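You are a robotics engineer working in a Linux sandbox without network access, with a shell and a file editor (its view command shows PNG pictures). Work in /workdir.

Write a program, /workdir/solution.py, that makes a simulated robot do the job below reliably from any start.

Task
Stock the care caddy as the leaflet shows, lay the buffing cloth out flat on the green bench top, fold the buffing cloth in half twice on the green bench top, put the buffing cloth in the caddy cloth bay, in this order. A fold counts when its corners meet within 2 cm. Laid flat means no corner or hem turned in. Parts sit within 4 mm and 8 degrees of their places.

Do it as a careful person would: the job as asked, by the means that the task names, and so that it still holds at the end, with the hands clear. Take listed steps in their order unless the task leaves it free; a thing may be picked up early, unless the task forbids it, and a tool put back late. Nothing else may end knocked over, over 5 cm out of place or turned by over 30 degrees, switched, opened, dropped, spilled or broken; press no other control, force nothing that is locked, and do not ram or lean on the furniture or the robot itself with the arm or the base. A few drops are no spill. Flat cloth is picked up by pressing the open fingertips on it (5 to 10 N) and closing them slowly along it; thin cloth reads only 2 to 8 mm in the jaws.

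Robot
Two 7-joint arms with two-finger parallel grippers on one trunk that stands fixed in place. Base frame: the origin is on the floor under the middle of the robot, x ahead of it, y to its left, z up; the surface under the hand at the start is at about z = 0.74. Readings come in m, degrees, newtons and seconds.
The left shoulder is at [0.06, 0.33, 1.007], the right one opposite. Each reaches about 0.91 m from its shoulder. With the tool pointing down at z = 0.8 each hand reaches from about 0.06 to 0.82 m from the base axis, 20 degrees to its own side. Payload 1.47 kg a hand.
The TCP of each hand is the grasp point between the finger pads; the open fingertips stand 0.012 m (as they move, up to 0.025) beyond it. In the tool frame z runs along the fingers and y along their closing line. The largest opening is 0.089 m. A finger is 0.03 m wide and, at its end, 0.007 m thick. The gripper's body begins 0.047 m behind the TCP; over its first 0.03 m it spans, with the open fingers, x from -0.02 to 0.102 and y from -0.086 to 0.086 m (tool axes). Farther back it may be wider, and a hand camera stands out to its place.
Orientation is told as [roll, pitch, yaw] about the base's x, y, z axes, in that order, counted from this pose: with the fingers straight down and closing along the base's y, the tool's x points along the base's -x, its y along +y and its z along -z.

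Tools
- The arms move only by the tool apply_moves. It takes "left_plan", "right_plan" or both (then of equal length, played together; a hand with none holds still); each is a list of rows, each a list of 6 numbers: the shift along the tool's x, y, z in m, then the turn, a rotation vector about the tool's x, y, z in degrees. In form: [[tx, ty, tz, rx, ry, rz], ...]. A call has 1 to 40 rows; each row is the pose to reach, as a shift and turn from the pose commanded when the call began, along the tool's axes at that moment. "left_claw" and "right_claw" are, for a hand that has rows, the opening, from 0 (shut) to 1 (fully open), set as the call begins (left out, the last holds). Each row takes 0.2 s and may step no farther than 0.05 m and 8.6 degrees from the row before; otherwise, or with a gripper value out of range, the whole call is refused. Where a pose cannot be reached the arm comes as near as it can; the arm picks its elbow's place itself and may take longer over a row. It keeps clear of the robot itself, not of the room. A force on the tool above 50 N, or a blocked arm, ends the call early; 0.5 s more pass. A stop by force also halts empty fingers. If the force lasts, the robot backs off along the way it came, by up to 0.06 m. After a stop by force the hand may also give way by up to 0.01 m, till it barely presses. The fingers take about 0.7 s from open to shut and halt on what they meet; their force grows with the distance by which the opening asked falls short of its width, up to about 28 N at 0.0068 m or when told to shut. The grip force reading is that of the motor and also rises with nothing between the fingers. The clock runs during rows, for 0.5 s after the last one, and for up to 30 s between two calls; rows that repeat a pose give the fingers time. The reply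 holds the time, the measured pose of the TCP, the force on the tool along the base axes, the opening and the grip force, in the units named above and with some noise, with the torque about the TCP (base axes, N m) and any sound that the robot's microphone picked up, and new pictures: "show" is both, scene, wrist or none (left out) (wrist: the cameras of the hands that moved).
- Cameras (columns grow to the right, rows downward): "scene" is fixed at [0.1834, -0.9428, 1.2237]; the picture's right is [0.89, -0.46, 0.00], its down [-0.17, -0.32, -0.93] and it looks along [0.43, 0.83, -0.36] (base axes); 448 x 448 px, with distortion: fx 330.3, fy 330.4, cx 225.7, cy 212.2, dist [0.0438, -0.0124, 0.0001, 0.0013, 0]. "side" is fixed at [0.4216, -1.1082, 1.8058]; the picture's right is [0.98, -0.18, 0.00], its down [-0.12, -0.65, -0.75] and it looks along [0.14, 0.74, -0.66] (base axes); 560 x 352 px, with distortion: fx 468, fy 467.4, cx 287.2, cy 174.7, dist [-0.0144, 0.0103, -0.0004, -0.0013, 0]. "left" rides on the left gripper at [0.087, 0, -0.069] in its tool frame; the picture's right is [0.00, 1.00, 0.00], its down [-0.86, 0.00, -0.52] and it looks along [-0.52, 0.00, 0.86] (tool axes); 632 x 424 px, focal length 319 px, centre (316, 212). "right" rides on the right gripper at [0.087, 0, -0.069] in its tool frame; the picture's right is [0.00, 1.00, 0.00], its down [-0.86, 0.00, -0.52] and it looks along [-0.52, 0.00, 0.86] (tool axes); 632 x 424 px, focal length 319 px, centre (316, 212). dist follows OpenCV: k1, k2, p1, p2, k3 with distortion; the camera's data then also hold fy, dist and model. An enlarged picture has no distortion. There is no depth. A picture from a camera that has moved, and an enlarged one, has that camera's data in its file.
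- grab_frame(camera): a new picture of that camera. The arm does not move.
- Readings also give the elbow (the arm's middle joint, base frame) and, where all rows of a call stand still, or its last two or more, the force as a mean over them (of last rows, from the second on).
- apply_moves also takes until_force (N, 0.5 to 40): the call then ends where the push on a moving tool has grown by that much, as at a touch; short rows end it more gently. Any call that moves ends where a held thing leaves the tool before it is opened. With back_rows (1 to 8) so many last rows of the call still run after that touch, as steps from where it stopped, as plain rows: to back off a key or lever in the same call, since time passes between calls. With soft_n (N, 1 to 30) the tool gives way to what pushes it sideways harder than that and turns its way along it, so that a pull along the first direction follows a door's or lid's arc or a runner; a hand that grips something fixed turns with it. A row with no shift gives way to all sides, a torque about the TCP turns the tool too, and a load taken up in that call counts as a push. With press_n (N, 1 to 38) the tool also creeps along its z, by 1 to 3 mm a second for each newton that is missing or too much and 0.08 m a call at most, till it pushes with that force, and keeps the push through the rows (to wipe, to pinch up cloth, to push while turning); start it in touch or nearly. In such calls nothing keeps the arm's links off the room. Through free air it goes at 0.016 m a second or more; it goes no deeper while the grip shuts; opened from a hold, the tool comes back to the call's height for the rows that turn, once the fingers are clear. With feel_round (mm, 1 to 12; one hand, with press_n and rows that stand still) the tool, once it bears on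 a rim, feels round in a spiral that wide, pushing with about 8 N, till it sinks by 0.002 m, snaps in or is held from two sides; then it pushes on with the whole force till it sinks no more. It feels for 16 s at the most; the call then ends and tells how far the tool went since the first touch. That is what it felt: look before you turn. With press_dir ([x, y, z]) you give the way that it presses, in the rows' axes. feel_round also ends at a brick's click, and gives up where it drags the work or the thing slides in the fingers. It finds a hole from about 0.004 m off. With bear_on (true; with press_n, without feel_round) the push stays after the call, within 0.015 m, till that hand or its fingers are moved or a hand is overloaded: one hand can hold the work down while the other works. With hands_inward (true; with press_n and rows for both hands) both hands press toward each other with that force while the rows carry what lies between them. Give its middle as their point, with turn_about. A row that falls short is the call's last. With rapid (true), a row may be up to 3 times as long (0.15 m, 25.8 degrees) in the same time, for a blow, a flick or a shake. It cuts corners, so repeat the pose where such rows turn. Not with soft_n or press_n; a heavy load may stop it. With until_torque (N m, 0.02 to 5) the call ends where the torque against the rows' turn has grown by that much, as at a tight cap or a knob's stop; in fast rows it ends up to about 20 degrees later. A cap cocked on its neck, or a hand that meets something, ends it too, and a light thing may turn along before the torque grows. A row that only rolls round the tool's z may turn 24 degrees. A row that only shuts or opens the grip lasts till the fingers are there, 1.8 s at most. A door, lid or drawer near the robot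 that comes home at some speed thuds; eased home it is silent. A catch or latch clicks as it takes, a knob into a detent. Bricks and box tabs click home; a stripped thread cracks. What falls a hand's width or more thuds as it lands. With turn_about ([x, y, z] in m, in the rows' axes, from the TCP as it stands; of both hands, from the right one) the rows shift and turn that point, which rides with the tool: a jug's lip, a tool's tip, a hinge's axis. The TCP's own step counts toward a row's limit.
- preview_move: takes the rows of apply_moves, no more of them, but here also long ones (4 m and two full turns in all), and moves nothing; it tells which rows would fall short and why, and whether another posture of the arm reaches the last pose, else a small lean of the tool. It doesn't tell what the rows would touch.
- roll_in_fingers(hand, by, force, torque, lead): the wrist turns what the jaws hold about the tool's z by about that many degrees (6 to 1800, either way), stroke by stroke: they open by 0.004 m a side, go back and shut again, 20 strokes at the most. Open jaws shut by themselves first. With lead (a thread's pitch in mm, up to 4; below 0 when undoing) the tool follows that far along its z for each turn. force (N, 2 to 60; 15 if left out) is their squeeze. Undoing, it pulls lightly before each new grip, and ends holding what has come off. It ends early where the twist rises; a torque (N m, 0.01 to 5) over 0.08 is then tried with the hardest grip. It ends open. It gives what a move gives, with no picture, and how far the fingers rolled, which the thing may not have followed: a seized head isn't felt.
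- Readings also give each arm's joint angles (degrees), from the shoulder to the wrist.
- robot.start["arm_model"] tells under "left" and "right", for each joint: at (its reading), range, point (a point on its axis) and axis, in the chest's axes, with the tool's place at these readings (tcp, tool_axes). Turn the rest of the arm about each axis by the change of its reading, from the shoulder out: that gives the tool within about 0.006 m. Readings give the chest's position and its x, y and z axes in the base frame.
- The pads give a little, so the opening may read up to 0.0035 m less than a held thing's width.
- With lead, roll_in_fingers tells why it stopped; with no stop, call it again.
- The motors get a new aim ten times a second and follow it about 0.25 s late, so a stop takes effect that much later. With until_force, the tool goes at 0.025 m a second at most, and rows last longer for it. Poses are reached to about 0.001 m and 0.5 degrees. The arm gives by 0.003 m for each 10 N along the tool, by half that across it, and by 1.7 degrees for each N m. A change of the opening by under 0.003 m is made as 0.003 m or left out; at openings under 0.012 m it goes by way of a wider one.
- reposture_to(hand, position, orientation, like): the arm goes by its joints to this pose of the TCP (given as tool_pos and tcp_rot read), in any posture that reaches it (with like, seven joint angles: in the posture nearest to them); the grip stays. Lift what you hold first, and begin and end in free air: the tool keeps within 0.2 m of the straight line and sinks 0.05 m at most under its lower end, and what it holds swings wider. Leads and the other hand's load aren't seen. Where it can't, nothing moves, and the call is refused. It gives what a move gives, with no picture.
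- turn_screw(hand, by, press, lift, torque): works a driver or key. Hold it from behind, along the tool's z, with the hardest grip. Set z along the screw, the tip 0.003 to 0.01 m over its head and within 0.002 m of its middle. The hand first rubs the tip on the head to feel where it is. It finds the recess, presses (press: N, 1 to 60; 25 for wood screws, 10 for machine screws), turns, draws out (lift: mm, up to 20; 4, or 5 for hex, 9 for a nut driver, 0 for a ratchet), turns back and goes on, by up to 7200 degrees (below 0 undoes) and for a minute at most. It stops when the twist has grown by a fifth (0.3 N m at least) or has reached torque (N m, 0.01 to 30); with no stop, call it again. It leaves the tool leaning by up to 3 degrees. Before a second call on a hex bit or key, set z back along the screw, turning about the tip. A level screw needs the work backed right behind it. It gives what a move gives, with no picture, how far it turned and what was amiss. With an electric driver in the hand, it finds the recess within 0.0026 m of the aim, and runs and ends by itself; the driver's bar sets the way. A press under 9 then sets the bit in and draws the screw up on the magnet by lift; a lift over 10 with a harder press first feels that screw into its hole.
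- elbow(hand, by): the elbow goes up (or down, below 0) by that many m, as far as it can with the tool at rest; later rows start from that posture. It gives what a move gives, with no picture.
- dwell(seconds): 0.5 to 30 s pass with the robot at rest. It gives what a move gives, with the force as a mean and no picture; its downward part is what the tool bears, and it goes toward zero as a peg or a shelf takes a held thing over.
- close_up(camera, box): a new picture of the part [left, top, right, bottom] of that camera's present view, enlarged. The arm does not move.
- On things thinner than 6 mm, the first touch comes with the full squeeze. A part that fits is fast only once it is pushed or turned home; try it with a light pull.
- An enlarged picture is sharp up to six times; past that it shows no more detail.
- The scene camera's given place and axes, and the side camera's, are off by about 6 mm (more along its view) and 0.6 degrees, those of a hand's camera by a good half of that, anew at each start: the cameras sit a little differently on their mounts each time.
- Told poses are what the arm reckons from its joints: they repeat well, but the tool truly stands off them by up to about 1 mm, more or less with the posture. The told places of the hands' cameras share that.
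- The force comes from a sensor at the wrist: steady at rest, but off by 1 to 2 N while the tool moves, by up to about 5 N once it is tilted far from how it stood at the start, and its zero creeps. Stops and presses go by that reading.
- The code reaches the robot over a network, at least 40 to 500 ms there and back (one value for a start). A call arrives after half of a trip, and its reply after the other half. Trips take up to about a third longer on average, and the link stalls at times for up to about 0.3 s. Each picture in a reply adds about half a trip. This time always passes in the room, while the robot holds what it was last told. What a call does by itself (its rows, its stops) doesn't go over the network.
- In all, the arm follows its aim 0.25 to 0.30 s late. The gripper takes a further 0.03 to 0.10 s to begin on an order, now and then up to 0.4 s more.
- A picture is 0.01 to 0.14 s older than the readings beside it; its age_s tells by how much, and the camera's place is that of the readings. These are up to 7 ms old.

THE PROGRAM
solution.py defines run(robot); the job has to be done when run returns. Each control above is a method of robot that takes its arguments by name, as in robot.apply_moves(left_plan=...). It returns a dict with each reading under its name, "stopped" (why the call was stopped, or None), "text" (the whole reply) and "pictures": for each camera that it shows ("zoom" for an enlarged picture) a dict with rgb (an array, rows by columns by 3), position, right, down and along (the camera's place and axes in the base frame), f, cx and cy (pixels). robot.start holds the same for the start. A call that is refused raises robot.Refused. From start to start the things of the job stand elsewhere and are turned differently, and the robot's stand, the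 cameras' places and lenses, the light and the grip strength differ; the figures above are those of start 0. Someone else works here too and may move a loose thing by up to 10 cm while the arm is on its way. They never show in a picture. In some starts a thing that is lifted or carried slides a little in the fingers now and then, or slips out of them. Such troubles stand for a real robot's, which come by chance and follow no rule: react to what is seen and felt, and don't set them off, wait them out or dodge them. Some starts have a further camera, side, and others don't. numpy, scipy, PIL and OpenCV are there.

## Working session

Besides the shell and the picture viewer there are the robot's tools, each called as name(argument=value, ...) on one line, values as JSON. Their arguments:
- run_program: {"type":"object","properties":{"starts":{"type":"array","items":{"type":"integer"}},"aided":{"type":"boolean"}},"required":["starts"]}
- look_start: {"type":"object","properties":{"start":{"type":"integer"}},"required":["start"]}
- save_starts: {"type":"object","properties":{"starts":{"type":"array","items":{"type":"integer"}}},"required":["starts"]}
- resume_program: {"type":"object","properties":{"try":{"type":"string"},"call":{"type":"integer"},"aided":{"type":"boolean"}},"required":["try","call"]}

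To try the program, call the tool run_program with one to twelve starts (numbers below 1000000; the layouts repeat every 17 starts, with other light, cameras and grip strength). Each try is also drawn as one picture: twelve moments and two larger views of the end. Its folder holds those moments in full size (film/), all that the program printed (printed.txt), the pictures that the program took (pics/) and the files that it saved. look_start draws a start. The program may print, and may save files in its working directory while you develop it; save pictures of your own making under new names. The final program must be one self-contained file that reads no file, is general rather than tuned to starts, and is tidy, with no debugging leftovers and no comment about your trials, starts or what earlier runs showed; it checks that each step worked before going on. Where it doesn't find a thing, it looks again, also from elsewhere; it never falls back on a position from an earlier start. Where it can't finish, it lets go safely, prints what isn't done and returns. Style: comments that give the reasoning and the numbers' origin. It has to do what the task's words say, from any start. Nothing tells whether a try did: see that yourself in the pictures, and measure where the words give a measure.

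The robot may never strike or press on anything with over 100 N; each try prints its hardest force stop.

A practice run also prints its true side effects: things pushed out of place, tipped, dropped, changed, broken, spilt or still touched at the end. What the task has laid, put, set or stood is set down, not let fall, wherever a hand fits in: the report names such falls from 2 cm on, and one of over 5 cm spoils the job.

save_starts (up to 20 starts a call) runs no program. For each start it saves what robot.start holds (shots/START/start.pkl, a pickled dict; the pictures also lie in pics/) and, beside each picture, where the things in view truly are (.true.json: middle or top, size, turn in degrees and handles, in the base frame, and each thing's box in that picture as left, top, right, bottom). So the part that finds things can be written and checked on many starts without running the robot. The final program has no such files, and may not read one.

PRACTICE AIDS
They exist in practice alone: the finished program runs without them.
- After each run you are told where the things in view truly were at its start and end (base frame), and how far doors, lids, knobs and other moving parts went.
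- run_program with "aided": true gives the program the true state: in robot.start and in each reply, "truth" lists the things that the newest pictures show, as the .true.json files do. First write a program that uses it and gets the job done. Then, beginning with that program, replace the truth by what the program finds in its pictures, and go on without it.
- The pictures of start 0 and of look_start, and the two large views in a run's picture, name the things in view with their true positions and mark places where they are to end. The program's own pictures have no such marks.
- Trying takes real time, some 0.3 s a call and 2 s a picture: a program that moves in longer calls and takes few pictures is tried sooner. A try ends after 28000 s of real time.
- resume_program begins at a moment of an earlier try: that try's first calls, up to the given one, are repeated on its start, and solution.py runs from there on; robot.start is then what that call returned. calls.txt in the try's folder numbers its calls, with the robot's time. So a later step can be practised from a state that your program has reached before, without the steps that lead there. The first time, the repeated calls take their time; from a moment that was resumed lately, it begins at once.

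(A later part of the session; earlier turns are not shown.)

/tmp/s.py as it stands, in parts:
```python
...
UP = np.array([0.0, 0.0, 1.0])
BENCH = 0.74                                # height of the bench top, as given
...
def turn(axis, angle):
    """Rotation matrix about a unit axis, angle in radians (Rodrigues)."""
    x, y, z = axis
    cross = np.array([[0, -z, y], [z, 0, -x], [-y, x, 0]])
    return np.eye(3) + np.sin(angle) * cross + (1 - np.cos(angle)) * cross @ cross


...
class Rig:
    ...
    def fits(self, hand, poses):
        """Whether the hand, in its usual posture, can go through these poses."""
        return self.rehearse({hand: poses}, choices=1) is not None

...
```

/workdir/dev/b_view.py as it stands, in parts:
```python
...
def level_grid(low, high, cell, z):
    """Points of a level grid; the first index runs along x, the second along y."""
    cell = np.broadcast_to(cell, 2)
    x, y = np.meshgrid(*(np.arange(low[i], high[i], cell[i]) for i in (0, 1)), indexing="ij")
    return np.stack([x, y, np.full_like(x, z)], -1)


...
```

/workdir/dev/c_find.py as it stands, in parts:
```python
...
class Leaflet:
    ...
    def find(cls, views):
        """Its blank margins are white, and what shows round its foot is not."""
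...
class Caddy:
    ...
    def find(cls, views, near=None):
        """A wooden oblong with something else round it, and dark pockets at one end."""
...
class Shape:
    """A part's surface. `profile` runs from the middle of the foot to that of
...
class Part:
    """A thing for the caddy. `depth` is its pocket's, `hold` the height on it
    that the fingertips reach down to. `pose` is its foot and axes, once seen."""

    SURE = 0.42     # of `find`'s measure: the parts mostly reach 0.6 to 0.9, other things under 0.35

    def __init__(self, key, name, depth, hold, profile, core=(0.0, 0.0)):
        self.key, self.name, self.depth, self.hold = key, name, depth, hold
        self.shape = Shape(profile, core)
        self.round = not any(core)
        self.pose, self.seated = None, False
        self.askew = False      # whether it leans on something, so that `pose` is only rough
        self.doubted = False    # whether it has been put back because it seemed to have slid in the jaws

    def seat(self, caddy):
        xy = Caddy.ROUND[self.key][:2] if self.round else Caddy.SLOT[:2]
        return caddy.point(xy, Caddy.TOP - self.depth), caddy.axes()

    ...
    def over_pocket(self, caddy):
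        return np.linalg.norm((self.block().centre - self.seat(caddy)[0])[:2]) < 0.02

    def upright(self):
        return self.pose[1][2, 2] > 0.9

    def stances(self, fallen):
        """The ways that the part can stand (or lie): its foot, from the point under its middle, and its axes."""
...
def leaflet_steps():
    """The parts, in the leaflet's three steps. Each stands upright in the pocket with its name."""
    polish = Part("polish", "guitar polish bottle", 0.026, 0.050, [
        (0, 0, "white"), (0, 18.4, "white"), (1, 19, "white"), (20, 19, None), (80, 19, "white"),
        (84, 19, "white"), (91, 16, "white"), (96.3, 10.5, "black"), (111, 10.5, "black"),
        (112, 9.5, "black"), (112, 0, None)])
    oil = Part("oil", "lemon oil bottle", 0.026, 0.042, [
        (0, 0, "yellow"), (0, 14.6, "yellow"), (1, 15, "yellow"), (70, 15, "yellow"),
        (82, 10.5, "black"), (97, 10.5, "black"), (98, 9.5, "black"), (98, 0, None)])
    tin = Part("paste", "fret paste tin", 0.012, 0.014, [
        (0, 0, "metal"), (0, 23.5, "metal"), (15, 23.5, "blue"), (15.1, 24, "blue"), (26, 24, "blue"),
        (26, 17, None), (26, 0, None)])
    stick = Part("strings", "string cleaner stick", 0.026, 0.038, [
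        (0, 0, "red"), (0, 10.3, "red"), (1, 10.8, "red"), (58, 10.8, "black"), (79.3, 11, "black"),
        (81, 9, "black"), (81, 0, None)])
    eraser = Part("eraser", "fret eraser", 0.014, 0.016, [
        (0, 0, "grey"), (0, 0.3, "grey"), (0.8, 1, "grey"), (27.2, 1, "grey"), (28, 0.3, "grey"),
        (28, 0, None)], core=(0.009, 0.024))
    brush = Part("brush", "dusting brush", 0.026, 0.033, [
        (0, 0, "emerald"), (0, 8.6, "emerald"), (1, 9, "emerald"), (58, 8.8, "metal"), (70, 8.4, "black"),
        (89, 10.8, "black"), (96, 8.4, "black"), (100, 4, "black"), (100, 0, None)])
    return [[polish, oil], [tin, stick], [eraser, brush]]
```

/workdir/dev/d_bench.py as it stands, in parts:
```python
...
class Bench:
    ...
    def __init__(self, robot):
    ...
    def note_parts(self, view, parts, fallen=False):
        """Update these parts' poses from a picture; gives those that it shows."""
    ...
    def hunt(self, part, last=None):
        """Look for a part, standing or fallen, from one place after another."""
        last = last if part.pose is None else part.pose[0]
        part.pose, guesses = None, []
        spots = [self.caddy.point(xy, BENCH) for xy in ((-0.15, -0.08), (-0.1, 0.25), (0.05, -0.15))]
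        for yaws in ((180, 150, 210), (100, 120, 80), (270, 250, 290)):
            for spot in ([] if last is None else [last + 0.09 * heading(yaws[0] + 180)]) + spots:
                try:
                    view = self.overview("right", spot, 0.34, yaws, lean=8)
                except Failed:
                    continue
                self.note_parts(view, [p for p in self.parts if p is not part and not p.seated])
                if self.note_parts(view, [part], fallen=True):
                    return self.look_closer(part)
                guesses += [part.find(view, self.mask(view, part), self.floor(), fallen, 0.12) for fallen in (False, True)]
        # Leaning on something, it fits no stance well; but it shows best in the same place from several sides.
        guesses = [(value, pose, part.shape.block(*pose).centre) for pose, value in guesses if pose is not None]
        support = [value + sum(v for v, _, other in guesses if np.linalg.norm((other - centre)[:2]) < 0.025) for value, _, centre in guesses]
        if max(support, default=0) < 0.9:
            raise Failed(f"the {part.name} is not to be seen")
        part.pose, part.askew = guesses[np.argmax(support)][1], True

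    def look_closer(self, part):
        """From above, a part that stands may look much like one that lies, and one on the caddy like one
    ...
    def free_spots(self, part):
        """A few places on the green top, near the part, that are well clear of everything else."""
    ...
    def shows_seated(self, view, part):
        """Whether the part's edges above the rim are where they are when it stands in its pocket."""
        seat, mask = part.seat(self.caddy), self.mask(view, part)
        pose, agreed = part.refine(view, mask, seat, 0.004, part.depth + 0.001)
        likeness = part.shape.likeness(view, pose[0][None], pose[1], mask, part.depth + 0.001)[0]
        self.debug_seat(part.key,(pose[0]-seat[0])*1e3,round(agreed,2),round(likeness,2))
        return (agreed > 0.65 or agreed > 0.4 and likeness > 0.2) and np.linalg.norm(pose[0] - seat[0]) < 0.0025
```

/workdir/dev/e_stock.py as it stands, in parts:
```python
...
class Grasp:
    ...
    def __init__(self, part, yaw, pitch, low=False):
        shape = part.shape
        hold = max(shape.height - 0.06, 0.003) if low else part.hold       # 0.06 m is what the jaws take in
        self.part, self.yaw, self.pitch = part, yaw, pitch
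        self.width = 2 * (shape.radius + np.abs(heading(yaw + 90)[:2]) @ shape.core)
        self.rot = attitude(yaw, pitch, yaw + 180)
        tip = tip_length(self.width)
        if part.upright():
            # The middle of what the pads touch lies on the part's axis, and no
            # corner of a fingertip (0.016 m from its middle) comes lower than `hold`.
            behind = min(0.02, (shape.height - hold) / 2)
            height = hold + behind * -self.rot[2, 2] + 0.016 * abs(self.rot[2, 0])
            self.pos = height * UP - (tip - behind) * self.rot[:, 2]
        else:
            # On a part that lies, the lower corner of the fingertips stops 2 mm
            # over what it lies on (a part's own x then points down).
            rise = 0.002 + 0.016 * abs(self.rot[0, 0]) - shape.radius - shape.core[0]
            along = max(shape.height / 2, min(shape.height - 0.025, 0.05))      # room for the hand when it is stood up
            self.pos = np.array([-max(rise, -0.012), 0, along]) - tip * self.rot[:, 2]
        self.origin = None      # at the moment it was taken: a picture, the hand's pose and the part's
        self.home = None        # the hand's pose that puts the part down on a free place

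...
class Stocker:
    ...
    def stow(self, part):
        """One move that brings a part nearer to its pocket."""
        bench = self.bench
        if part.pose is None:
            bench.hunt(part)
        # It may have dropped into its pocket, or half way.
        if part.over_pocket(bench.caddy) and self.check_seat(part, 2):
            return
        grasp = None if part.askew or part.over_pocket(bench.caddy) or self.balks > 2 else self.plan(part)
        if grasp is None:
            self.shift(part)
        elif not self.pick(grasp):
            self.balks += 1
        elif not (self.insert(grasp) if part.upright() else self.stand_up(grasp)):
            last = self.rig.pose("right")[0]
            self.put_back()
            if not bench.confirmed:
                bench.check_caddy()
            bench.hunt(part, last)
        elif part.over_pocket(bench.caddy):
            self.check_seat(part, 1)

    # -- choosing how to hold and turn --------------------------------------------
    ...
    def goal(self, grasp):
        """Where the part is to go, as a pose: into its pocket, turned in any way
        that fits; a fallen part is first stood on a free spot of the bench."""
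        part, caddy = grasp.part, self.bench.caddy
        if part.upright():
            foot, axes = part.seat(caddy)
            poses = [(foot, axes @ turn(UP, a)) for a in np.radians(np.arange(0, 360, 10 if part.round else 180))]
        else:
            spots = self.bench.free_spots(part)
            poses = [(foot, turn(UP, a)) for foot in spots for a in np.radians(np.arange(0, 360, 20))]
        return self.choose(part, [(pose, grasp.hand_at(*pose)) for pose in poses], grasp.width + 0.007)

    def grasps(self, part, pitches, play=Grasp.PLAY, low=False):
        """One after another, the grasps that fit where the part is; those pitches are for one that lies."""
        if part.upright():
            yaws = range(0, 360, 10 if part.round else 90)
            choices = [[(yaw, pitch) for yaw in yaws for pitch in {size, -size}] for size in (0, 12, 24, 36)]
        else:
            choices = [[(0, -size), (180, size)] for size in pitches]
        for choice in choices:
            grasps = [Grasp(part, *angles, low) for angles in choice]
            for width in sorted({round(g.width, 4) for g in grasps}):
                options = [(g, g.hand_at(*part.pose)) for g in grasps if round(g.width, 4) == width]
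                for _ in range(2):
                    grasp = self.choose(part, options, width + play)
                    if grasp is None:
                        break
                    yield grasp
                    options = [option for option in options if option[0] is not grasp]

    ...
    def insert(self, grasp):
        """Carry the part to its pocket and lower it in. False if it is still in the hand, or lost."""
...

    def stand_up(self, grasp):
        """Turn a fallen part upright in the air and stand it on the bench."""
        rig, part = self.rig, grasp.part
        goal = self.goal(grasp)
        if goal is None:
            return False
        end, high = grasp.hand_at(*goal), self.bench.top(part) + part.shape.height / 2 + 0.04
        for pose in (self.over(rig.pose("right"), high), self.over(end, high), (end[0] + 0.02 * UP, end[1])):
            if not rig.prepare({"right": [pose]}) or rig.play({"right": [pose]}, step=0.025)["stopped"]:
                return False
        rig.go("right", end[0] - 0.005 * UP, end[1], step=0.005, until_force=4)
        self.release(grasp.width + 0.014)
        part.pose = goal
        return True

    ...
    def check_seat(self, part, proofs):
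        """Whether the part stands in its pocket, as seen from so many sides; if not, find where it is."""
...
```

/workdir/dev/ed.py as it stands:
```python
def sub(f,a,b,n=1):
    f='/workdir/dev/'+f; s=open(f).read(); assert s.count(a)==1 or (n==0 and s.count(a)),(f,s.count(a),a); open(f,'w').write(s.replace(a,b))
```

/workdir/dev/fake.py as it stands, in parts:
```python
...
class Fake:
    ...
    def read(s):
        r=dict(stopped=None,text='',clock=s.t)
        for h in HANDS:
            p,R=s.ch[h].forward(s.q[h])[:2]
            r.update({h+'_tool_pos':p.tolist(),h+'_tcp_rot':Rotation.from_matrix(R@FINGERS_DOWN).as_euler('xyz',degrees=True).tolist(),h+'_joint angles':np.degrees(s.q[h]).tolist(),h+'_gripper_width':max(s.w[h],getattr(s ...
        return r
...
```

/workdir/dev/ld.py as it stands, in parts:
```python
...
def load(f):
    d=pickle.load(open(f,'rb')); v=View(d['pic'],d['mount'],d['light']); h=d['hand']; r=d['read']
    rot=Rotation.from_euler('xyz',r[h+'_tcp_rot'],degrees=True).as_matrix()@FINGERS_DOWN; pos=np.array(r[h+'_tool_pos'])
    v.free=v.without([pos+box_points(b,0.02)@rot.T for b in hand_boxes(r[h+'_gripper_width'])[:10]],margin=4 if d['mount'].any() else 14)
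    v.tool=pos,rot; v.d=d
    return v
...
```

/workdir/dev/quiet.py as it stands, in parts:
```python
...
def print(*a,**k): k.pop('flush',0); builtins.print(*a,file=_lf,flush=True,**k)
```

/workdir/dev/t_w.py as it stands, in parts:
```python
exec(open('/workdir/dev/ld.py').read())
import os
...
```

View /workdir/v/a.png

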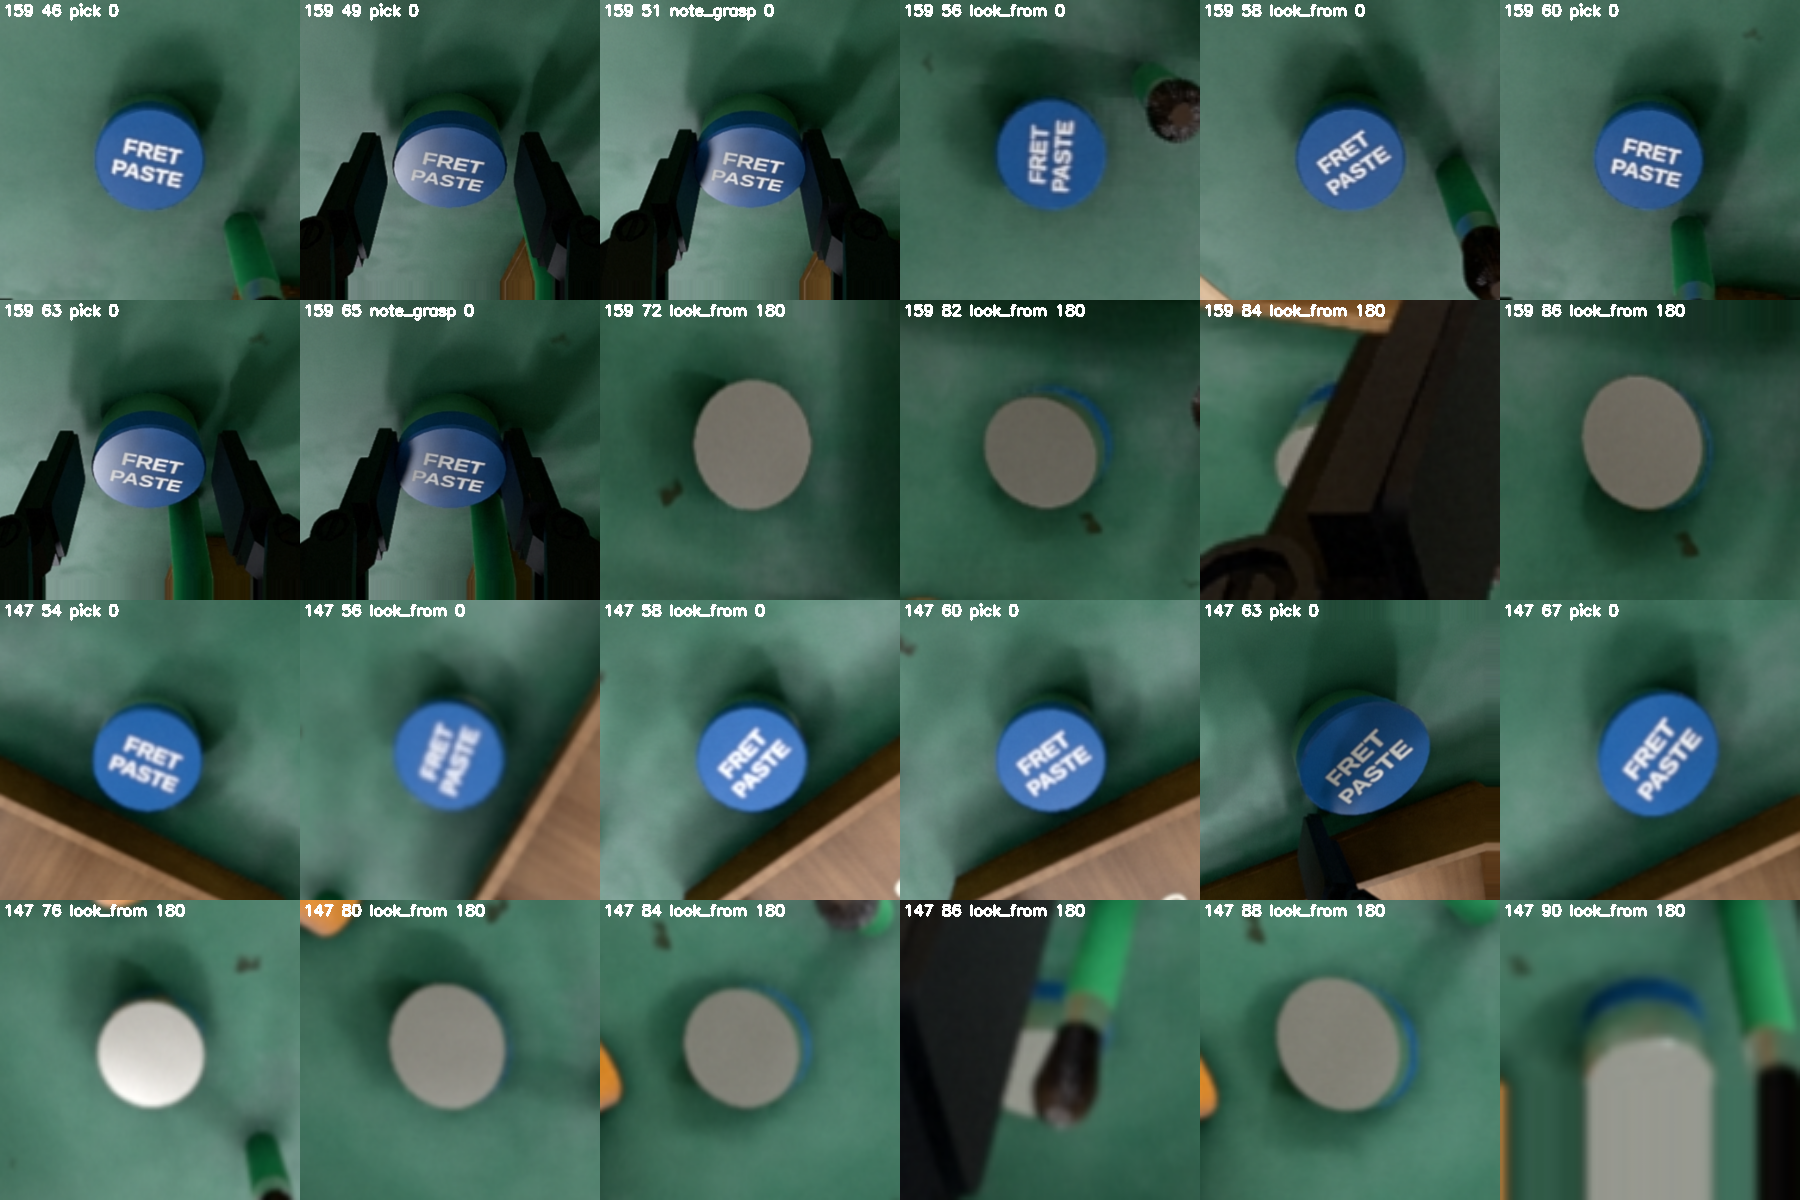

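```bash
cd /workdir/dev && grep -h "seat [a-z]* \[" ../runs/141_*/log.txt | awk '{print $(NF-1),$NF,$2}' | sort -k2 -n | head -6; cat > /tmp/e3.py <<'E'
exec(open('/workdir/dev/ed.py').read())
sub('c_find.py','''    that the fingertips reach down to. `pose` is its foot and axes, once seen."""
''','''    that the fingertips reach down to. `pose` is its foot and axes, once seen.
    A part that is squat enough to land upside down has a `reverse` profile for that."""
''')
sub('c_find.py','''    def __init__(self, key, name, depth, hold, profile, core=(0.0, 0.0)):
        self.key, self.name, self.depth, self.hold = key, name, depth, hold
        self.shape = Shape(profile, core)
''','''    def __init__(self, key, name, depth, hold, profile, core=(0.0, 0.0), reverse=None):
        self.key, self.name, self.depth, self.hold = key, name, depth, hold
        self.shape, self.reverse = Shape(profile, core), reverse and Shape(reverse)
        self.upturned = False   # whether the two shapes have changed places
''')
sub('c_find.py','''    def seat(self, caddy):
''','''    def turn_over(self):
        self.shape, self.reverse, self.upturned = self.reverse, self.shape, not self.upturned

    def seat(self, caddy):
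''')
sub('c_find.py','''        (26, 17, None), (26, 0, None)])
''','''        (26, 17, None), (26, 0, None)],
        reverse=[(0, 0, None), (0, 24, None), (11, 24, "metal"), (11.1, 23.5, "metal"), (26, 23.5, "white"), (26, 0, None)])
''')
sub('d_bench.py','''        """Look for a part, standing or fallen, from one place after another."""
        last = last if part.pose is None else part.pose[0]
        part.pose, guesses = None, []
''','''        """Look for a part, standing, fallen or upside down, from one place after another."""
        last = last if part.pose is None else part.pose[0]
        part.pose, guesses = None, []
        if part.upturned:
            part.turn_over()
''')
sub('d_bench.py','''                    return self.look_closer(part)
''','''                    return self.look_closer(part)
                if part.reverse:
                    part.turn_over()
                    if self.note_parts(view, [part]):
                        return
                    part.turn_over()
''')
sub('e_stock.py','hold = max(shape.height - 0.06, 0.003) if low else part.hold ','hold = max(shape.height - 0.06, 0.003) if low or part.upturned else part.hold ')
sub('e_stock.py','if part.over_pocket(bench.caddy) and self.check_seat(part, 2):','if part.over_pocket(bench.caddy) and not part.upturned and self.check_seat(part, 2):')
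sub('e_stock.py','''        elif not (self.insert(grasp) if part.upright() else self.stand_up(grasp)):''','''        elif not (self.insert(grasp) if part.upright() and not part.upturned else self.turn_by_quarter(grasp)):''')
sub('e_stock.py','''        elif part.over_pocket(bench.caddy):
            self.check_seat(part, 1)
''','''        elif part.upturned:
            bench.hunt(part)
        elif part.over_pocket(bench.caddy):
            self.check_seat(part, 1)
''')
sub('e_stock.py','''        """Where the part is to go, as a pose: into its pocket, turned in any way
        that fits; a fallen part is first stood on a free spot of the bench."""
        part, caddy = grasp.part, self.bench.caddy
        if part.upright():
''','''        """Where the part is to go, as a pose: into its pocket, turned in any way that fits. A fallen
        part is first stood on a free spot of the bench, and an upturned one is laid on its side there."""
        part, caddy = grasp.part, self.bench.caddy
        if part.upturned:
            poses = [(spot + offset, axes @ turn(UP, np.radians(half - grasp.yaw))) for spot in self.bench.free_spots(part)
                     for offset, axes in part.stances(fallen=True)[::2] for half in (0, 180)]
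        elif part.upright():
''')
sub('e_stock.py','''            choices = [[(yaw, pitch) for yaw in yaws for pitch in {size, -size}] for size in (0, 12, 24, 36)]''','''            sizes = pitches if part.upturned and not low else (0, 12, 24, 36)
            choices = [[(yaw, pitch) for yaw in yaws for pitch in {size, -size}] for size in sizes]''')
sub('e_stock.py','those pitches are for one that lies.','those pitches are for one that has to be turned.')
sub('e_stock.py','''    def stand_up(self, grasp):
        """Turn a fallen part upright in the air and stand it on the bench."""''','''    def turn_by_quarter(self, grasp):
        """In the air, turn a fallen part upright, or an upturned one onto its side; then set it on the bench."""''')
sub('d_bench.py','(agreed > 0.65 or agreed > 0.4 and likeness > 0.2)','agreed > 0.4 and likeness > (0.08 if agreed > 0.65 else 0.2)')
E
python3 /tmp/e3.py; cd ..; cat > /tmp/t7.py <<'E'
exec(open('/workdir/dev/ld.py').read())
P={p.key:p for p in sum(leaflet_steps(),[])}; p=P['paste']; p.turn_over()
for f in ('159/p056r','159/p060r','159/p072r','159/p074r','159/p082r','159/p086r','147/p056r','147/p076r','147/p080r','147/p084r','147/p088r'):
    v=load('runs/141_start'+f+'.pkl'); pts=level_grid((0.38,-0.45),(0.75,0.4),0.004,BENCH).reshape(-1,3)
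    pose,val=p.find(v,v.free,pts,least=0.1); print(f,v.d['truth'][p.name]['centre'],v.d['truth'][p.name]['tilt'],None if pose is None else (pose[0]*1e3).round(),round(val,2))
E
python3 /tmp/t7.py; ./mk.sh quiet.py r1.py
```

```text
0.93 0.0 eraser
0.93 0.37 eraser
0.62 0.59 brush
0.73 0.61 polish
0.72 0.62 strings
0.84 0.63 polish
159/p056r [0.497, 0.043, 0.753] 0 [ 442. -286.  740.] 0.14
159/p060r [0.497, 0.043, 0.753] 0 [ 450. -271.  740.] 0.18
159/p072r [0.6, 0.04, 0.753] 180 [601.  39. 740.] 0.97
159/p074r [0.6, 0.04, 0.753] 180 [ 488. -325.  740.] 0.37
159/p082r [0.6, 0.04, 0.753] 180 [600.  39. 740.] 0.81
159/p086r [0.6, 0.04, 0.753] 180 [600.  39. 740.] 0.78
147/p056r [0.618, 0.106, 0.753] 0 [ 695. -308.  740.] 0.39
147/p076r [0.53, 0.195, 0.753] 180 [531. 194. 740.] 0.68
147/p080r [0.53, 0.195, 0.753] 180 [531. 194. 740.] 0.78
147/p084r [0.53, 0.195, 0.753] 180 [531. 194. 740.] 0.73
147/p088r [0.53, 0.195, 0.753] 180 [530. 194. 740.] 0.81
3045 ../solution.py
```

run_program(starts=[147,159,162,163,164,165,166,167,168,169], aided=true)

```text
start 147: the program ran to its end; ended at 288 s after 184 calls; force stops 0; side effects: none; picture: runs/142_start147/film.png
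truly, at the start (base frame, m): guitar polish bottle middle [0.443, -0.049, 0.796], turned -155.0 degrees; lemon oil bottle middle [0.441, -0.231, 0.789], turned -49.0 degrees; fret paste tin middle [0.618, 0.106, 0.753], turned 8.0 degrees; string cleaner stick middle [0.498, -0.102, 0.78], turned 164.0 degrees; fret eraser middle [0.412, 0.017, 0.754], turned -49.0 degrees; dusting brush middle [0.511, 0.123, 0.79], turned -92.0 degrees; buffing cloth middle [0.629, 0.312, 0.758], its own corners [[0.574, 0.296, 0.741], [0.619, 0.217, 0.741], [0.667, 0.203, 0.744], [0.677, 0.419, 0.742]], 27% lying open; green bench top top [0.777, 0.135, 0.74], turned 90.0 degrees; caddy cloth bay top [0.632, -0.036, 0.746], turned 90.0 degrees; care caddy middle [0.632, -0.102, 0.757], turned -90.0 degrees
truly, at the end (base frame, m): guitar polish bottle middle [0.698, -0.229, 0.804], turned -154.0 degrees; lemon oil bottle middle [0.699, -0.161, 0.797], turned -40.0 degrees; fret paste tin middle [0.631, -0.23, 0.775], turned 138.0 degrees; string cleaner stick middle [0.637, -0.162, 0.788], turned 163.0 degrees; fret eraser middle [0.566, -0.227, 0.774], turned -90.0 degrees; dusting brush middle [0.572, -0.159, 0.798], turned -52.0 degrees; buffing cloth middle [0.629, 0.312, 0.758], its own corners [[0.574, 0.296, 0.741], [0.619, 0.217, 0.741], [0.667, 0.203, 0.744], [0.677, 0.419, 0.742]], 27% lying open; green bench top top [0.777, 0.135, 0.74], turned 90.0 degrees; caddy cloth bay top [0.632, -0.036, 0.746], turned 90.0 degrees; care caddy middle [0.632, -0.102, 0.757], turned -90.0 degrees; care kit leaflet middle [0.932, 0.103, 0.873], turned -76.0 degrees; preamp valve middle [0.731, -0.56, 0.786], turned -90.0 degrees

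start 159: the program ran to its end; ended at 248 s after 151 calls; force stops 0; side effects: none; picture: runs/142_start159/film.png
truly, at the start (base frame, m): guitar polish bottle middle [0.486, -0.211, 0.796], turned 155.0 degrees; lemon oil bottle middle [0.388, -0.197, 0.789], turned -110.0 degrees; fret paste tin middle [0.47, 0.036, 0.753], turned -4.0 degrees; string cleaner stick middle [0.407, -0.281, 0.78], turned -27.0 degrees; fret eraser middle [0.487, -0.328, 0.754], turned -35.0 degrees; dusting brush middle [0.525, -0.002, 0.79], turned -73.0 degrees; buffing cloth middle [0.646, 0.211, 0.762], its own corners [[0.598, 0.225, 0.741], [0.647, 0.131, 0.741], [0.604, 0.218, 0.754], [0.716, 0.342, 0.741]], 21% lying open; green bench top top [0.777, 0.035, 0.74], turned 90.0 degrees; caddy cloth bay top [0.632, -0.136, 0.746], turned 90.0 degrees; care caddy middle [0.632, -0.202, 0.757], turned -90.0 degrees
truly, at the end (base frame, m): guitar polish bottle middle [0.698, -0.33, 0.804], turned 156.0 degrees; lemon oil bottle middle [0.699, -0.262, 0.797], turned -46.0 degrees; fret paste tin middle [0.632, -0.33, 0.775], turned -154.0 degrees; string cleaner stick middle [0.636, -0.262, 0.788], turned -27.0 degrees; fret eraser middle [0.565, -0.328, 0.774], turned -90.0 degrees; dusting brush middle [0.573, -0.26, 0.798], turned -116.0 degrees; buffing cloth middle [0.646, 0.211, 0.762], its own corners [[0.598, 0.225, 0.741], [0.647, 0.131, 0.741], [0.604, 0.218, 0.754], [0.716, 0.342, 0.741]], 21% lying open; green bench top top [0.777, 0.035, 0.74], turned 90.0 degrees; caddy cloth bay top [0.632, -0.136, 0.746], turned 90.0 degrees; care caddy middle [0.632, -0.202, 0.757], turned -90.0 degrees; preamp valve middle [0.731, -0.66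, 0.786], turned -90.0 degrees

start 162: the program ran to its end; ended at 175 s after 112 calls; force stops 0; side effects: none; picture: runs/142_start162/film.png
truly, at the start (base frame, m): guitar polish bottle middle [0.325, -0.235, 0.796], turned -103.0 degrees; lemon oil bottle middle [0.396, -0.085, 0.789], turned 178.0 degrees; fret paste tin middle [0.41, 0.039, 0.753], turned -81.0 degrees; string cleaner stick middle [0.389, -0.379, 0.78], turned -171.0 degrees; fret eraser middle [0.394, -0.261, 0.754], turned 81.0 degrees; dusting brush middle [0.327, -0.048, 0.79], turned -78.0 degrees; buffing cloth middle [0.554, 0.154, 0.763], its own corners [[0.513, 0.161, 0.741], [0.555, 0.057, 0.741], [0.507, 0.154, 0.775], [0.632, 0.267, 0.742]], 22% lying open; green bench top top [0.677, 0.035, 0.74], turned 90.0 degrees; caddy cloth bay top [0.532, -0.136, 0.746], turned 90.0 degrees; care caddy middle [0.532, -0.202, 0.757], turned -90.0 degrees
truly, at the end (base frame, m): guitar polish bottle middle [0.599, -0.33, 0.804], turned -103.0 degrees; lemon oil bottle middle [0.598, -0.261, 0.797], turned -152.0 degrees; fret paste tin middle [0.532, -0.331, 0.775], turned 79.0 degrees; string cleaner stick middle [0.537, -0.262, 0.788], turned 109.0 degrees; fret eraser middle [0.466, -0.328, 0.774], turned 90.0 degrees; dusting brush middle [0.472, -0.259, 0.798], turned -117.0 degrees; buffing cloth middle [0.554, 0.154, 0.763], its own corners [[0.513, 0.161, 0.741], [0.555, 0.057, 0.741], [0.507, 0.154, 0.775], [0.632, 0.267, 0.742]], 22% lying open; green bench top top [0.677, 0.035, 0.74], turned 90.0 degrees; caddy cloth bay top [0.532, -0.136, 0.746], turned 90.0 degrees; care caddy middle [0.532, -0.202, 0.757], turned -90.0 degrees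; care kit leaflet middle [0.805, -0.159, 0.873], turned -84.0 degrees; preamp valve middle [0.631, -0.66, 0.786], turned -90.0 degrees

start 163: the program ran to its end; ended at 172 s after 107 calls; force stops 0; side effects: none; picture: runs/142_start163/film.png
truly, at the start (base frame, m): guitar polish bottle middle [0.478, -0.105, 0.796], turned 101.0 degrees; lemon oil bottle middle [0.519, -0.294, 0.789], turned -167.0 degrees; fret paste tin middle [0.491, 0.04, 0.753], turned 52.0 degrees; string cleaner stick middle [0.526, -0.358, 0.78], turned -166.0 degrees; fret eraser middle [0.538, -0.179, 0.754], turned 72.0 degrees; dusting brush middle [0.545, -0.052, 0.79], turned -72.0 degrees; buffing cloth middle [0.668, 0.249, 0.762], its own corners [[0.618, 0.238, 0.741], [0.677, 0.16, 0.741], [0.611, 0.212, 0.769], [0.735, 0.334, 0.743]], 19% lying open; green bench top top [0.827, 0.035, 0.74], turned 90.0 degrees; caddy cloth bay top [0.682, -0.136, 0.746], turned 90.0 degrees; care caddy middle [0.682, -0.202, 0.757], turned -90.0 degrees
truly, at the end (base frame, m): guitar polish bottle middle [0.749, -0.33, 0.804], turned 107.0 degrees; lemon oil bottle middle [0.748, -0.263, 0.797], turned 153.0 degrees; fret paste tin middle [0.683, -0.33, 0.775], turned 5.0 degrees; string cleaner stick middle [0.686, -0.263, 0.788], turned 115.0 degrees; fret eraser middle [0.616, -0.328, 0.774], turned 90.0 degrees; dusting brush middle [0.622, -0.261, 0.798], turned -119.0 degrees; buffing cloth middle [0.668, 0.249, 0.762], its own corners [[0.618, 0.238, 0.741], [0.677, 0.16, 0.741], [0.611, 0.212, 0.769], [0.735, 0.334, 0.743]], 19% lying open; green bench top top [0.827, 0.035, 0.74], turned 90.0 degrees; caddy cloth bay top [0.682, -0.136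, 0.746], turned 90.0 degrees; care caddy middle [0.682, -0.202, 0.757], turned -90.0 degrees; care kit leaflet middle [0.983, -0.125, 0.873], turned -76.0 degrees; preamp valve middle [0.781, -0.66, 0.786], turned -90.0 degrees

start 164: the program ran to its end; ended at 152 s after 111 calls; force stops 0; side effects: none; picture: runs/142_start164/film.png
truly, at the start (base frame, m): guitar polish bottle middle [0.443, -0.049, 0.796], turned -155.0 degrees; lemon oil bottle middle [0.441, -0.231, 0.789], turned -49.0 degrees; fret paste tin middle [0.618, 0.106, 0.753], turned 8.0 degrees; string cleaner stick middle [0.498, -0.102, 0.78], turned 164.0 degrees; fret eraser middle [0.412, 0.017, 0.754], turned -49.0 degrees; dusting brush middle [0.511, 0.123, 0.79], turned -92.0 degrees; buffing cloth middle [0.629, 0.312, 0.758], its own corners [[0.574, 0.296, 0.741], [0.619, 0.217, 0.741], [0.667, 0.203, 0.744], [0.677, 0.419, 0.742]], 27% lying open; green bench top top [0.777, 0.135, 0.74], turned 90.0 degrees; caddy cloth bay top [0.632, -0.036, 0.746], turned 90.0 degrees; care caddy middle [0.632, -0.102, 0.757], turned -90.0 degrees
truly, at the end (base frame, m): guitar polish bottle middle [0.699, -0.23, 0.804], turned -156.0 degrees; lemon oil bottle middle [0.699, -0.162, 0.797], turned -40.0 degrees; fret paste tin middle [0.632, -0.228, 0.775], turned 87.0 degrees; string cleaner stick middle [0.635, -0.161, 0.788], turned 164.0 degrees; fret eraser middle [0.567, -0.227, 0.774], turned -90.0 degrees; dusting brush middle [0.571, -0.161, 0.798], turned -59.0 degrees; buffing cloth middle [0.629, 0.312, 0.758], its own corners [[0.574, 0.296, 0.741], [0.619, 0.217, 0.741], [0.667, 0.203, 0.744], [0.677, 0.419, 0.742]], 27% lying open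; green bench top top [0.777, 0.135, 0.74], turned 90.0 degrees; caddy cloth bay top [0.632, -0.036, 0.746], turned 90.0 degrees; care caddy middle [0.632, -0.102, 0.757], turned -90.0 degrees; preamp valve middle [0.731, -0.56, 0.786], turned -90.0 degrees; care kit leaflet middle [0.932, 0.103, 0.873], turned -76.0 degrees

start 165: the program ran to its end; ended at 256 s after 140 calls; force stops 0; side effects: none; picture: runs/142_start165/film.png
truly, at the start (base frame, m): guitar polish bottle middle [0.301, -0.18, 0.796], turned 37.0 degrees; lemon oil bottle middle [0.37, -0.057, 0.789], turned 36.0 degrees; fret paste tin middle [0.308, 0.042, 0.753], turned 35.0 degrees; string cleaner stick middle [0.31, -0.047, 0.78], turned 146.0 degrees; fret eraser middle [0.356, 0.217, 0.754], turned -167.0 degrees; dusting brush middle [0.421, 0.234, 0.79], turned -113.0 degrees; buffing cloth middle [0.554, 0.369, 0.765], its own corners [[0.507, 0.347, 0.741], [0.6, 0.295, 0.741], [0.508, 0.337, 0.797], [0.563, 0.488, 0.741]], 19% lying open; green bench top top [0.677, 0.235, 0.74], turned 90.0 degrees; caddy cloth bay top [0.532, 0.064, 0.746], turned 90.0 degrees; care caddy middle [0.532, -0.002, 0.757], turned -90.0 degrees; care kit leaflet middle [0.813, 0.094, 0.873], turned -70.0 degrees
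truly, at the end (base frame, m): guitar polish bottle middle [0.598, -0.13, 0.804], turned 37.0 degrees; lemon oil bottle middle [0.598, -0.061, 0.797], turned 55.0 degrees; fret paste tin middle [0.531, -0.128, 0.775], turned 135.0 degrees; string cleaner stick middle [0.535, -0.062, 0.788], turned 147.0 degrees; fret eraser middle [0.465, -0.127, 0.774], turned -90.0 degrees; dusting brush middle [0.472, -0.06, 0.798], turned -83.0 degrees; buffing cloth middle [0.554, 0.369, 0.765], its own corners [[0.507, 0.347, 0.741], [0.6, 0.295, 0.741], [0.508, 0.337, 0.797], [0.563, 0.488, 0.741]], 19% lying open; green bench top top [0.677, 0.235, 0.74], turned 90.0 degrees; caddy cloth bay top [0.532, 0.064, 0.746], turned 90.0 degrees; care caddy middle [0.532, -0.002, 0.757], turned -90.0 degrees; care kit leaflet middle [0.813, 0.094, 0.873], turned -70.0 degrees; preamp valve middle [0.631, -0.46, 0.786], turned -90.0 degrees

start 166: the program ran to its end; ended at 167 s after 104 calls; force stops 0; side effects: none; picture: runs/142_start166/film.png
truly, at the start (base frame, m): guitar polish bottle middle [0.444, -0.11, 0.796], turned -80.0 degrees; lemon oil bottle middle [0.414, -0.052, 0.789], turned 115.0 degrees; fret paste tin middle [0.417, 0.132, 0.753], turned -9.0 degrees; string cleaner stick middle [0.446, -0.185, 0.78], turned 160.0 degrees; fret eraser middle [0.496, -0.249, 0.754], turned 68.0 degrees; dusting brush middle [0.495, 0.033, 0.79], turned -62.0 degrees; buffing cloth middle [0.603, 0.281, 0.761], its own corners [[0.564, 0.252, 0.741], [0.651, 0.207, 0.741], [0.575, 0.227, 0.757], [0.639, 0.386, 0.743]], 18% lying open; green bench top top [0.777, 0.135, 0.74], turned 90.0 degrees; caddy cloth bay top [0.632, -0.036,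 0.746], turned 90.0 degrees; care caddy middle [0.632, -0.102, 0.757], turned -90.0 degrees
truly, at the end (base frame, m): guitar polish bottle middle [0.699, -0.229, 0.804], turned -80.0 degrees; lemon oil bottle middle [0.698, -0.163, 0.797], turned 65.0 degrees; fret paste tin middle [0.631, -0.23, 0.775], turned -158.0 degrees; string cleaner stick middle [0.636, -0.162, 0.788], turned 160.0 degrees; fret eraser middle [0.565, -0.227, 0.774], turned 90.0 degrees; dusting brush middle [0.572, -0.159, 0.798], turned -101.0 degrees; buffing cloth middle [0.603, 0.281, 0.761], its own corners [[0.564, 0.252, 0.741], [0.651, 0.207, 0.741], [0.575, 0.227, 0.757], [0.639, 0.386, 0.743]], 18% lying open; green bench top top [0.777, 0.135, 0.74], turned 90.0 degrees; caddy cloth bay top [0.632, -0.036, 0.746], turned 90.0 degrees; care caddy middle [0.632, -0.102, 0.757], turned -90.0 degrees; care kit leaflet middle [0.921, -0.006, 0.873], turned -88.0 degrees; preamp valve middle [0.731, -0.56, 0.786], turned -90.0 degrees

start 167: the program ran to its end; ended at 173 s after 107 calls; force stops 0; side effects: none; picture: runs/142_start167/film.png
truly, at the start (base frame, m): guitar polish bottle middle [0.514, -0.398, 0.796], turned -117.0 degrees; lemon oil bottle middle [0.544, -0.291, 0.789], turned 84.0 degrees; fret paste tin middle [0.502, -0.145, 0.753], turned -29.0 degrees; string cleaner stick middle [0.48, -0.262, 0.78], turned -48.0 degrees; fret eraser middle [0.54, -0.241, 0.754], turned -159.0 degrees; dusting brush middle [0.477, -0.01, 0.79], turned -126.0 degrees; buffing cloth middle [0.665, 0.206, 0.757], its own corners [[0.62, 0.21, 0.741], [0.648, 0.113, 0.741], [0.64, 0.216, 0.748], [0.681, 0.338, 0.741]], 22% lying open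; green bench top top [0.827, 0.035, 0.74], turned 90.0 degrees; caddy cloth bay top [0.682, -0.136, 0.746], turned 90.0 degrees; care caddy middle [0.682, -0.202, 0.757], turned -90.0 degrees
truly, at the end (base frame, m): guitar polish bottle middle [0.749, -0.329, 0.804], turned -117.0 degrees; lemon oil bottle middle [0.748, -0.26, 0.797], turned 144.0 degrees; fret paste tin middle [0.681, -0.329, 0.775], turned 131.0 degrees; string cleaner stick middle [0.685, -0.262, 0.788], turned -137.0 degrees; fret eraser middle [0.615, -0.328, 0.774], turned -90.0 degrees; dusting brush middle [0.622, -0.259, 0.798], turned -165.0 degrees; buffing cloth middle [0.665, 0.206, 0.757], its own corners [[0.62, 0.21, 0.741], [0.648, 0.113, 0.741], [0.64, 0.216, 0.748], [0.681, 0.338, 0.741]], 22% lying open; green bench top top [0.827, 0.035, 0.74], turned 90.0 degrees; caddy cloth bay top [0.682, -0.136, 0.746], turned 90.0 degrees; care caddy middle [0.682, -0.202, 0.757], turned -90.0 degrees; care kit leaflet middle [0.957, -0.027, 0.873], turned -97.0 degrees; preamp valve middle [0.781, -0.66, 0.786], turned -90.0 degrees

start 168: the program ran to its end; ended at 192 s after 138 calls; force stops 0; side effects: none; picture: runs/142_start168/film.png
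truly, at the start (base frame, m): guitar polish bottle middle [0.327, -0.288, 0.796], turned 5.0 degrees; lemon oil bottle middle [0.269, -0.314, 0.789], turned 17.0 degrees; fret paste tin middle [0.312, -0.213, 0.753], turned -35.0 degrees; string cleaner stick middle [0.241, -0.244, 0.78], turned -46.0 degrees; fret eraser middle [0.261, -0.005, 0.754], turned 46.0 degrees; dusting brush middle [0.355, 0.096, 0.79], turned -52.0 degrees; buffing cloth middle [0.472, 0.24, 0.764], its own corners [[0.431, 0.229, 0.741], [0.485, 0.145, 0.741], [0.425, 0.237, 0.784], [0.522, 0.361, 0.741]], 19% lying open; green bench top top [0.627, 0.085, 0.74], turned 90.0 degrees; caddy cloth bay top [0.482, -0.086, 0.746], turned 90.0 degrees; care caddy middle [0.482, -0.152, 0.757], turned -90.0 degrees; care kit leaflet middle [0.746, 0.042, 0.873], turned -85.0 degrees
truly, at the end (base frame, m): guitar polish bottle middle [0.55, -0.28, 0.804], turned 5.0 degrees; lemon oil bottle middle [0.549, -0.211, 0.797], turned 57.0 degrees; fret paste tin middle [0.482, -0.278, 0.775], turned 64.0 degrees; string cleaner stick middle [0.486, -0.211, 0.788], turned -16.0 degrees; fret eraser middle [0.416, -0.277, 0.774], turned 90.0 degrees; dusting brush middle [0.422, -0.21, 0.798], turned -13.0 degrees; buffing cloth middle [0.472, 0.24, 0.764], its own corners [[0.431, 0.229, 0.741], [0.485, 0.145, 0.741], [0.425, 0.237, 0.784], [0.522, 0.361, 0.741]], 19% lying open; green bench top top [0.627, 0.085, 0.74], turned 90.0 degrees; caddy cloth bay top [0.482, -0.086, 0.746], turned 90.0 degrees; care caddy middle [0.482, -0.152, 0.757], turned -90.0 degrees; care kit leaflet middle [0.746, 0.042, 0.873], turned -85.0 degrees; preamp valve middle [0.581, -0.61, 0.786], turned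 -90.0 degrees

start 169: the program ran to its end; ended at 168 s after 108 calls; force stops 0; side effects: none; picture: runs/142_start169/film.png
truly, at the start (base frame, m): guitar polish bottle middle [0.512, -0.39, 0.796], turned 53.0 degrees; lemon oil bottle middle [0.607, 0.042, 0.789], turned -81.0 degrees; fret paste tin middle [0.48, -0.098, 0.753], turned 61.0 degrees; string cleaner stick middle [0.548, -0.098, 0.78], turned -133.0 degrees; fret eraser middle [0.514, -0.233, 0.754], turned -36.0 degrees; dusting brush middle [0.524, 0.08, 0.79], turned -102.0 degrees; buffing cloth middle [0.684, 0.25, 0.758], its own corners [[0.646, 0.248, 0.741], [0.682, 0.154, 0.741], [0.631, 0.237, 0.741], [0.78, 0.337, 0.741]], 25% lying open; green bench top top [0.827, 0.035, 0.74], turned 90.0 degrees; caddy cloth bay top [0.682, -0.136, 0.746], turned 90.0 degrees; care caddy middle [0.682, -0.202, 0.757], turned -90.0 degrees
truly, at the end (base frame, m): guitar polish bottle middle [0.748, -0.33, 0.804], turned 53.0 degrees; lemon oil bottle middle [0.749, -0.261, 0.797], turned -70.0 degrees; fret paste tin middle [0.683, -0.329, 0.775], turned 171.0 degrees; string cleaner stick middle [0.685, -0.262, 0.788], turned -133.0 degrees; fret eraser middle [0.616, -0.327, 0.774], turned -90.0 degrees; dusting brush middle [0.622, -0.259, 0.798], turned -62.0 degrees; buffing cloth middle [0.684, 0.25, 0.758], its own corners [[0.646, 0.248, 0.741], [0.682, 0.154, 0.741], [0.631, 0.237, 0.741], [0.78, 0.337, 0.741]], 25% lying open; green bench top top [0.827, 0.035, 0.74], turned 90.0 degrees; caddy cloth bay top [0.682, -0.136, 0.746], turned 90.0 degrees; care caddy middle [0.682, -0.202, 0.757], turned -90.0 degrees; preamp valve middle [0.781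, -0.66, 0.786], turned -90.0 degrees
```

```bash
cd /workdir; for f in runs/142_*/log.txt; do echo $f $(grep -h "^cad" $f) $(tail -1 $f); grep -h "With the\|Traceback\|Error\|shift\|drag\|BOXED\|no carry" $f | cut -c1-160; done; for s in 159 147; do sed -n '/paste/,$p' runs/142_start$s/log.txt | head -16 | cut -c1-160; done
```

```text
runs/142_start147/log.txt cad [ 632.4 -103.2 359.8] 0.21 ['strings'] rt 288 287.2 []
     seat no carry False
     seat no carry False
     seat no carry False
     seat no carry False
     seat no carry False
runs/142_start159/log.txt cad [ 632. -202.5 360. ] 0.06 [] rt 248 247.6 []
     seat no carry False
runs/142_start162/log.txt cad [ 531.5 -202.8 0.2] 0.08 [] rt 196 174.5 []
runs/142_start163/log.txt cad [ 679.5 -202.5 0.3] 0.14 [] rt 191 171.7 []
runs/142_start164/log.txt cad [ 633.4 -102.3 359.8] 0.17 [] rt 166 151.5 []
runs/142_start165/log.txt cad [531.4 -2.3 -0.2] 0.09 ['polish'] rt 284 255.6 []
runs/142_start166/log.txt cad [ 631. -100.7 360.3] 0.1 [] rt 167 166.4 []
runs/142_start167/log.txt cad [ 680.9 -201.4 0.1] 0.08 [] rt 172 172.5 []
runs/142_start168/log.txt cad [ 481.4 -150.7 -0.5] 0.08 [] rt 198 191.4 []
runs/142_start169/log.txt cad [ 682.5 -200.5 -0.2] 0.11 ['polish'] rt 183 167.4 []
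#96 paste up=True yaw110 p0 low [-0.7 -0.4  0. ] 0.55 
     held w=0.048 dy=-0.3 [0.  0.4] match 0.77 still 0.77 true [-0.2  0.   0.1] 0
     in: [0. 0.] [-0.6  0.7  0.3] confirmed True t 179.6
     seat paste [-0.4 -0.   0. ] 0.62 0.94
#111 strings up=True yaw320 p0 low [-0.  -0.4  0. ] 0.77 
     held w=0.0216 dy=-0.2 [0.1 0.3] match 0.85 still 0.84 true [0.9 0.2 0.2] 0
     in: [0. 0.] [-0.2  0.3  0. ] confirmed True t 200.4
     seat strings [-0.4  0.2  0. ] 0.73 0.96
#126 eraser up=True yaw90 p0 low [0.  0.1 0. ] 0.74 
     held w=0.0192 dy=-1.0 [2.4 1.1] match 0.77 still 0.60 true [0.1 1.1 2.7] 0
     in: [0. 0.] [0.1 0.3 0. ] confirmed True t 222.5
     seat eraser [-1.   0.4  0. ] 0.92 0.94
#141 brush up=True yaw90 p0 low [ 0.1 -0.2  0. ] 0.74 
     held w=0.0176 dy=0.0 [ 0.6 -0.9] match 0.64 still 0.63 true [-0.6  0.3 -0.2] 0
     in: [0. 0.] [0.6 0.3 0.1] confirmed True t 244.6
     seat brush [1.1 0.2 0. ] 0.9 0.67
#81 paste up=True yaw240 p0 low [ 0.1 -0.5  0. ] 0.78 
   ! 84 stopped in row 4 (right hand): the held thing left the tool; the commanded pose is now the measured one
     seat no carry False
#96 paste up=True yaw230 p0 low [ 3.  -0.5  0. ] 0.71 
   ! 100 stopped in row 9 (right hand): the held thing left the tool; the commanded pose is now the measured one
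     seat no carry False
#111 paste up=True yaw230 p0 low [ 0.4 -0.2  0. ] 0.48 
     held w=0.048 dy=-0.6 [0.1 1. ] match 0.70 still 0.69 true [ 2.1  1.5 -0. ] 0
     in: [0. 0.] [ 0.6 -0.6 -0.1] confirmed True t 196.0
     seat paste [-0.3 -0.5  0. ] 0.52 0.98
#127 strings up=True yaw320 p0 low [ 0.4 -1.1  0. ] 0.65 
   ! 131 stopped in row 1 (right hand): the held thing left the tool; the commanded pose is now the measured one
     seat no carry False
#144 strings up=True yaw230 p0 low [ 0.3 -0.1  0. ] 0.65 
     held w=0.0216 dy=0.0 [5.8 0.9] match 0.82 still 0.53 true [ 1.7 -0.4  6.5] 1
     in: [0. 0.] [ 0.4 -0.2  0.4] confirmed True t 241.2
```

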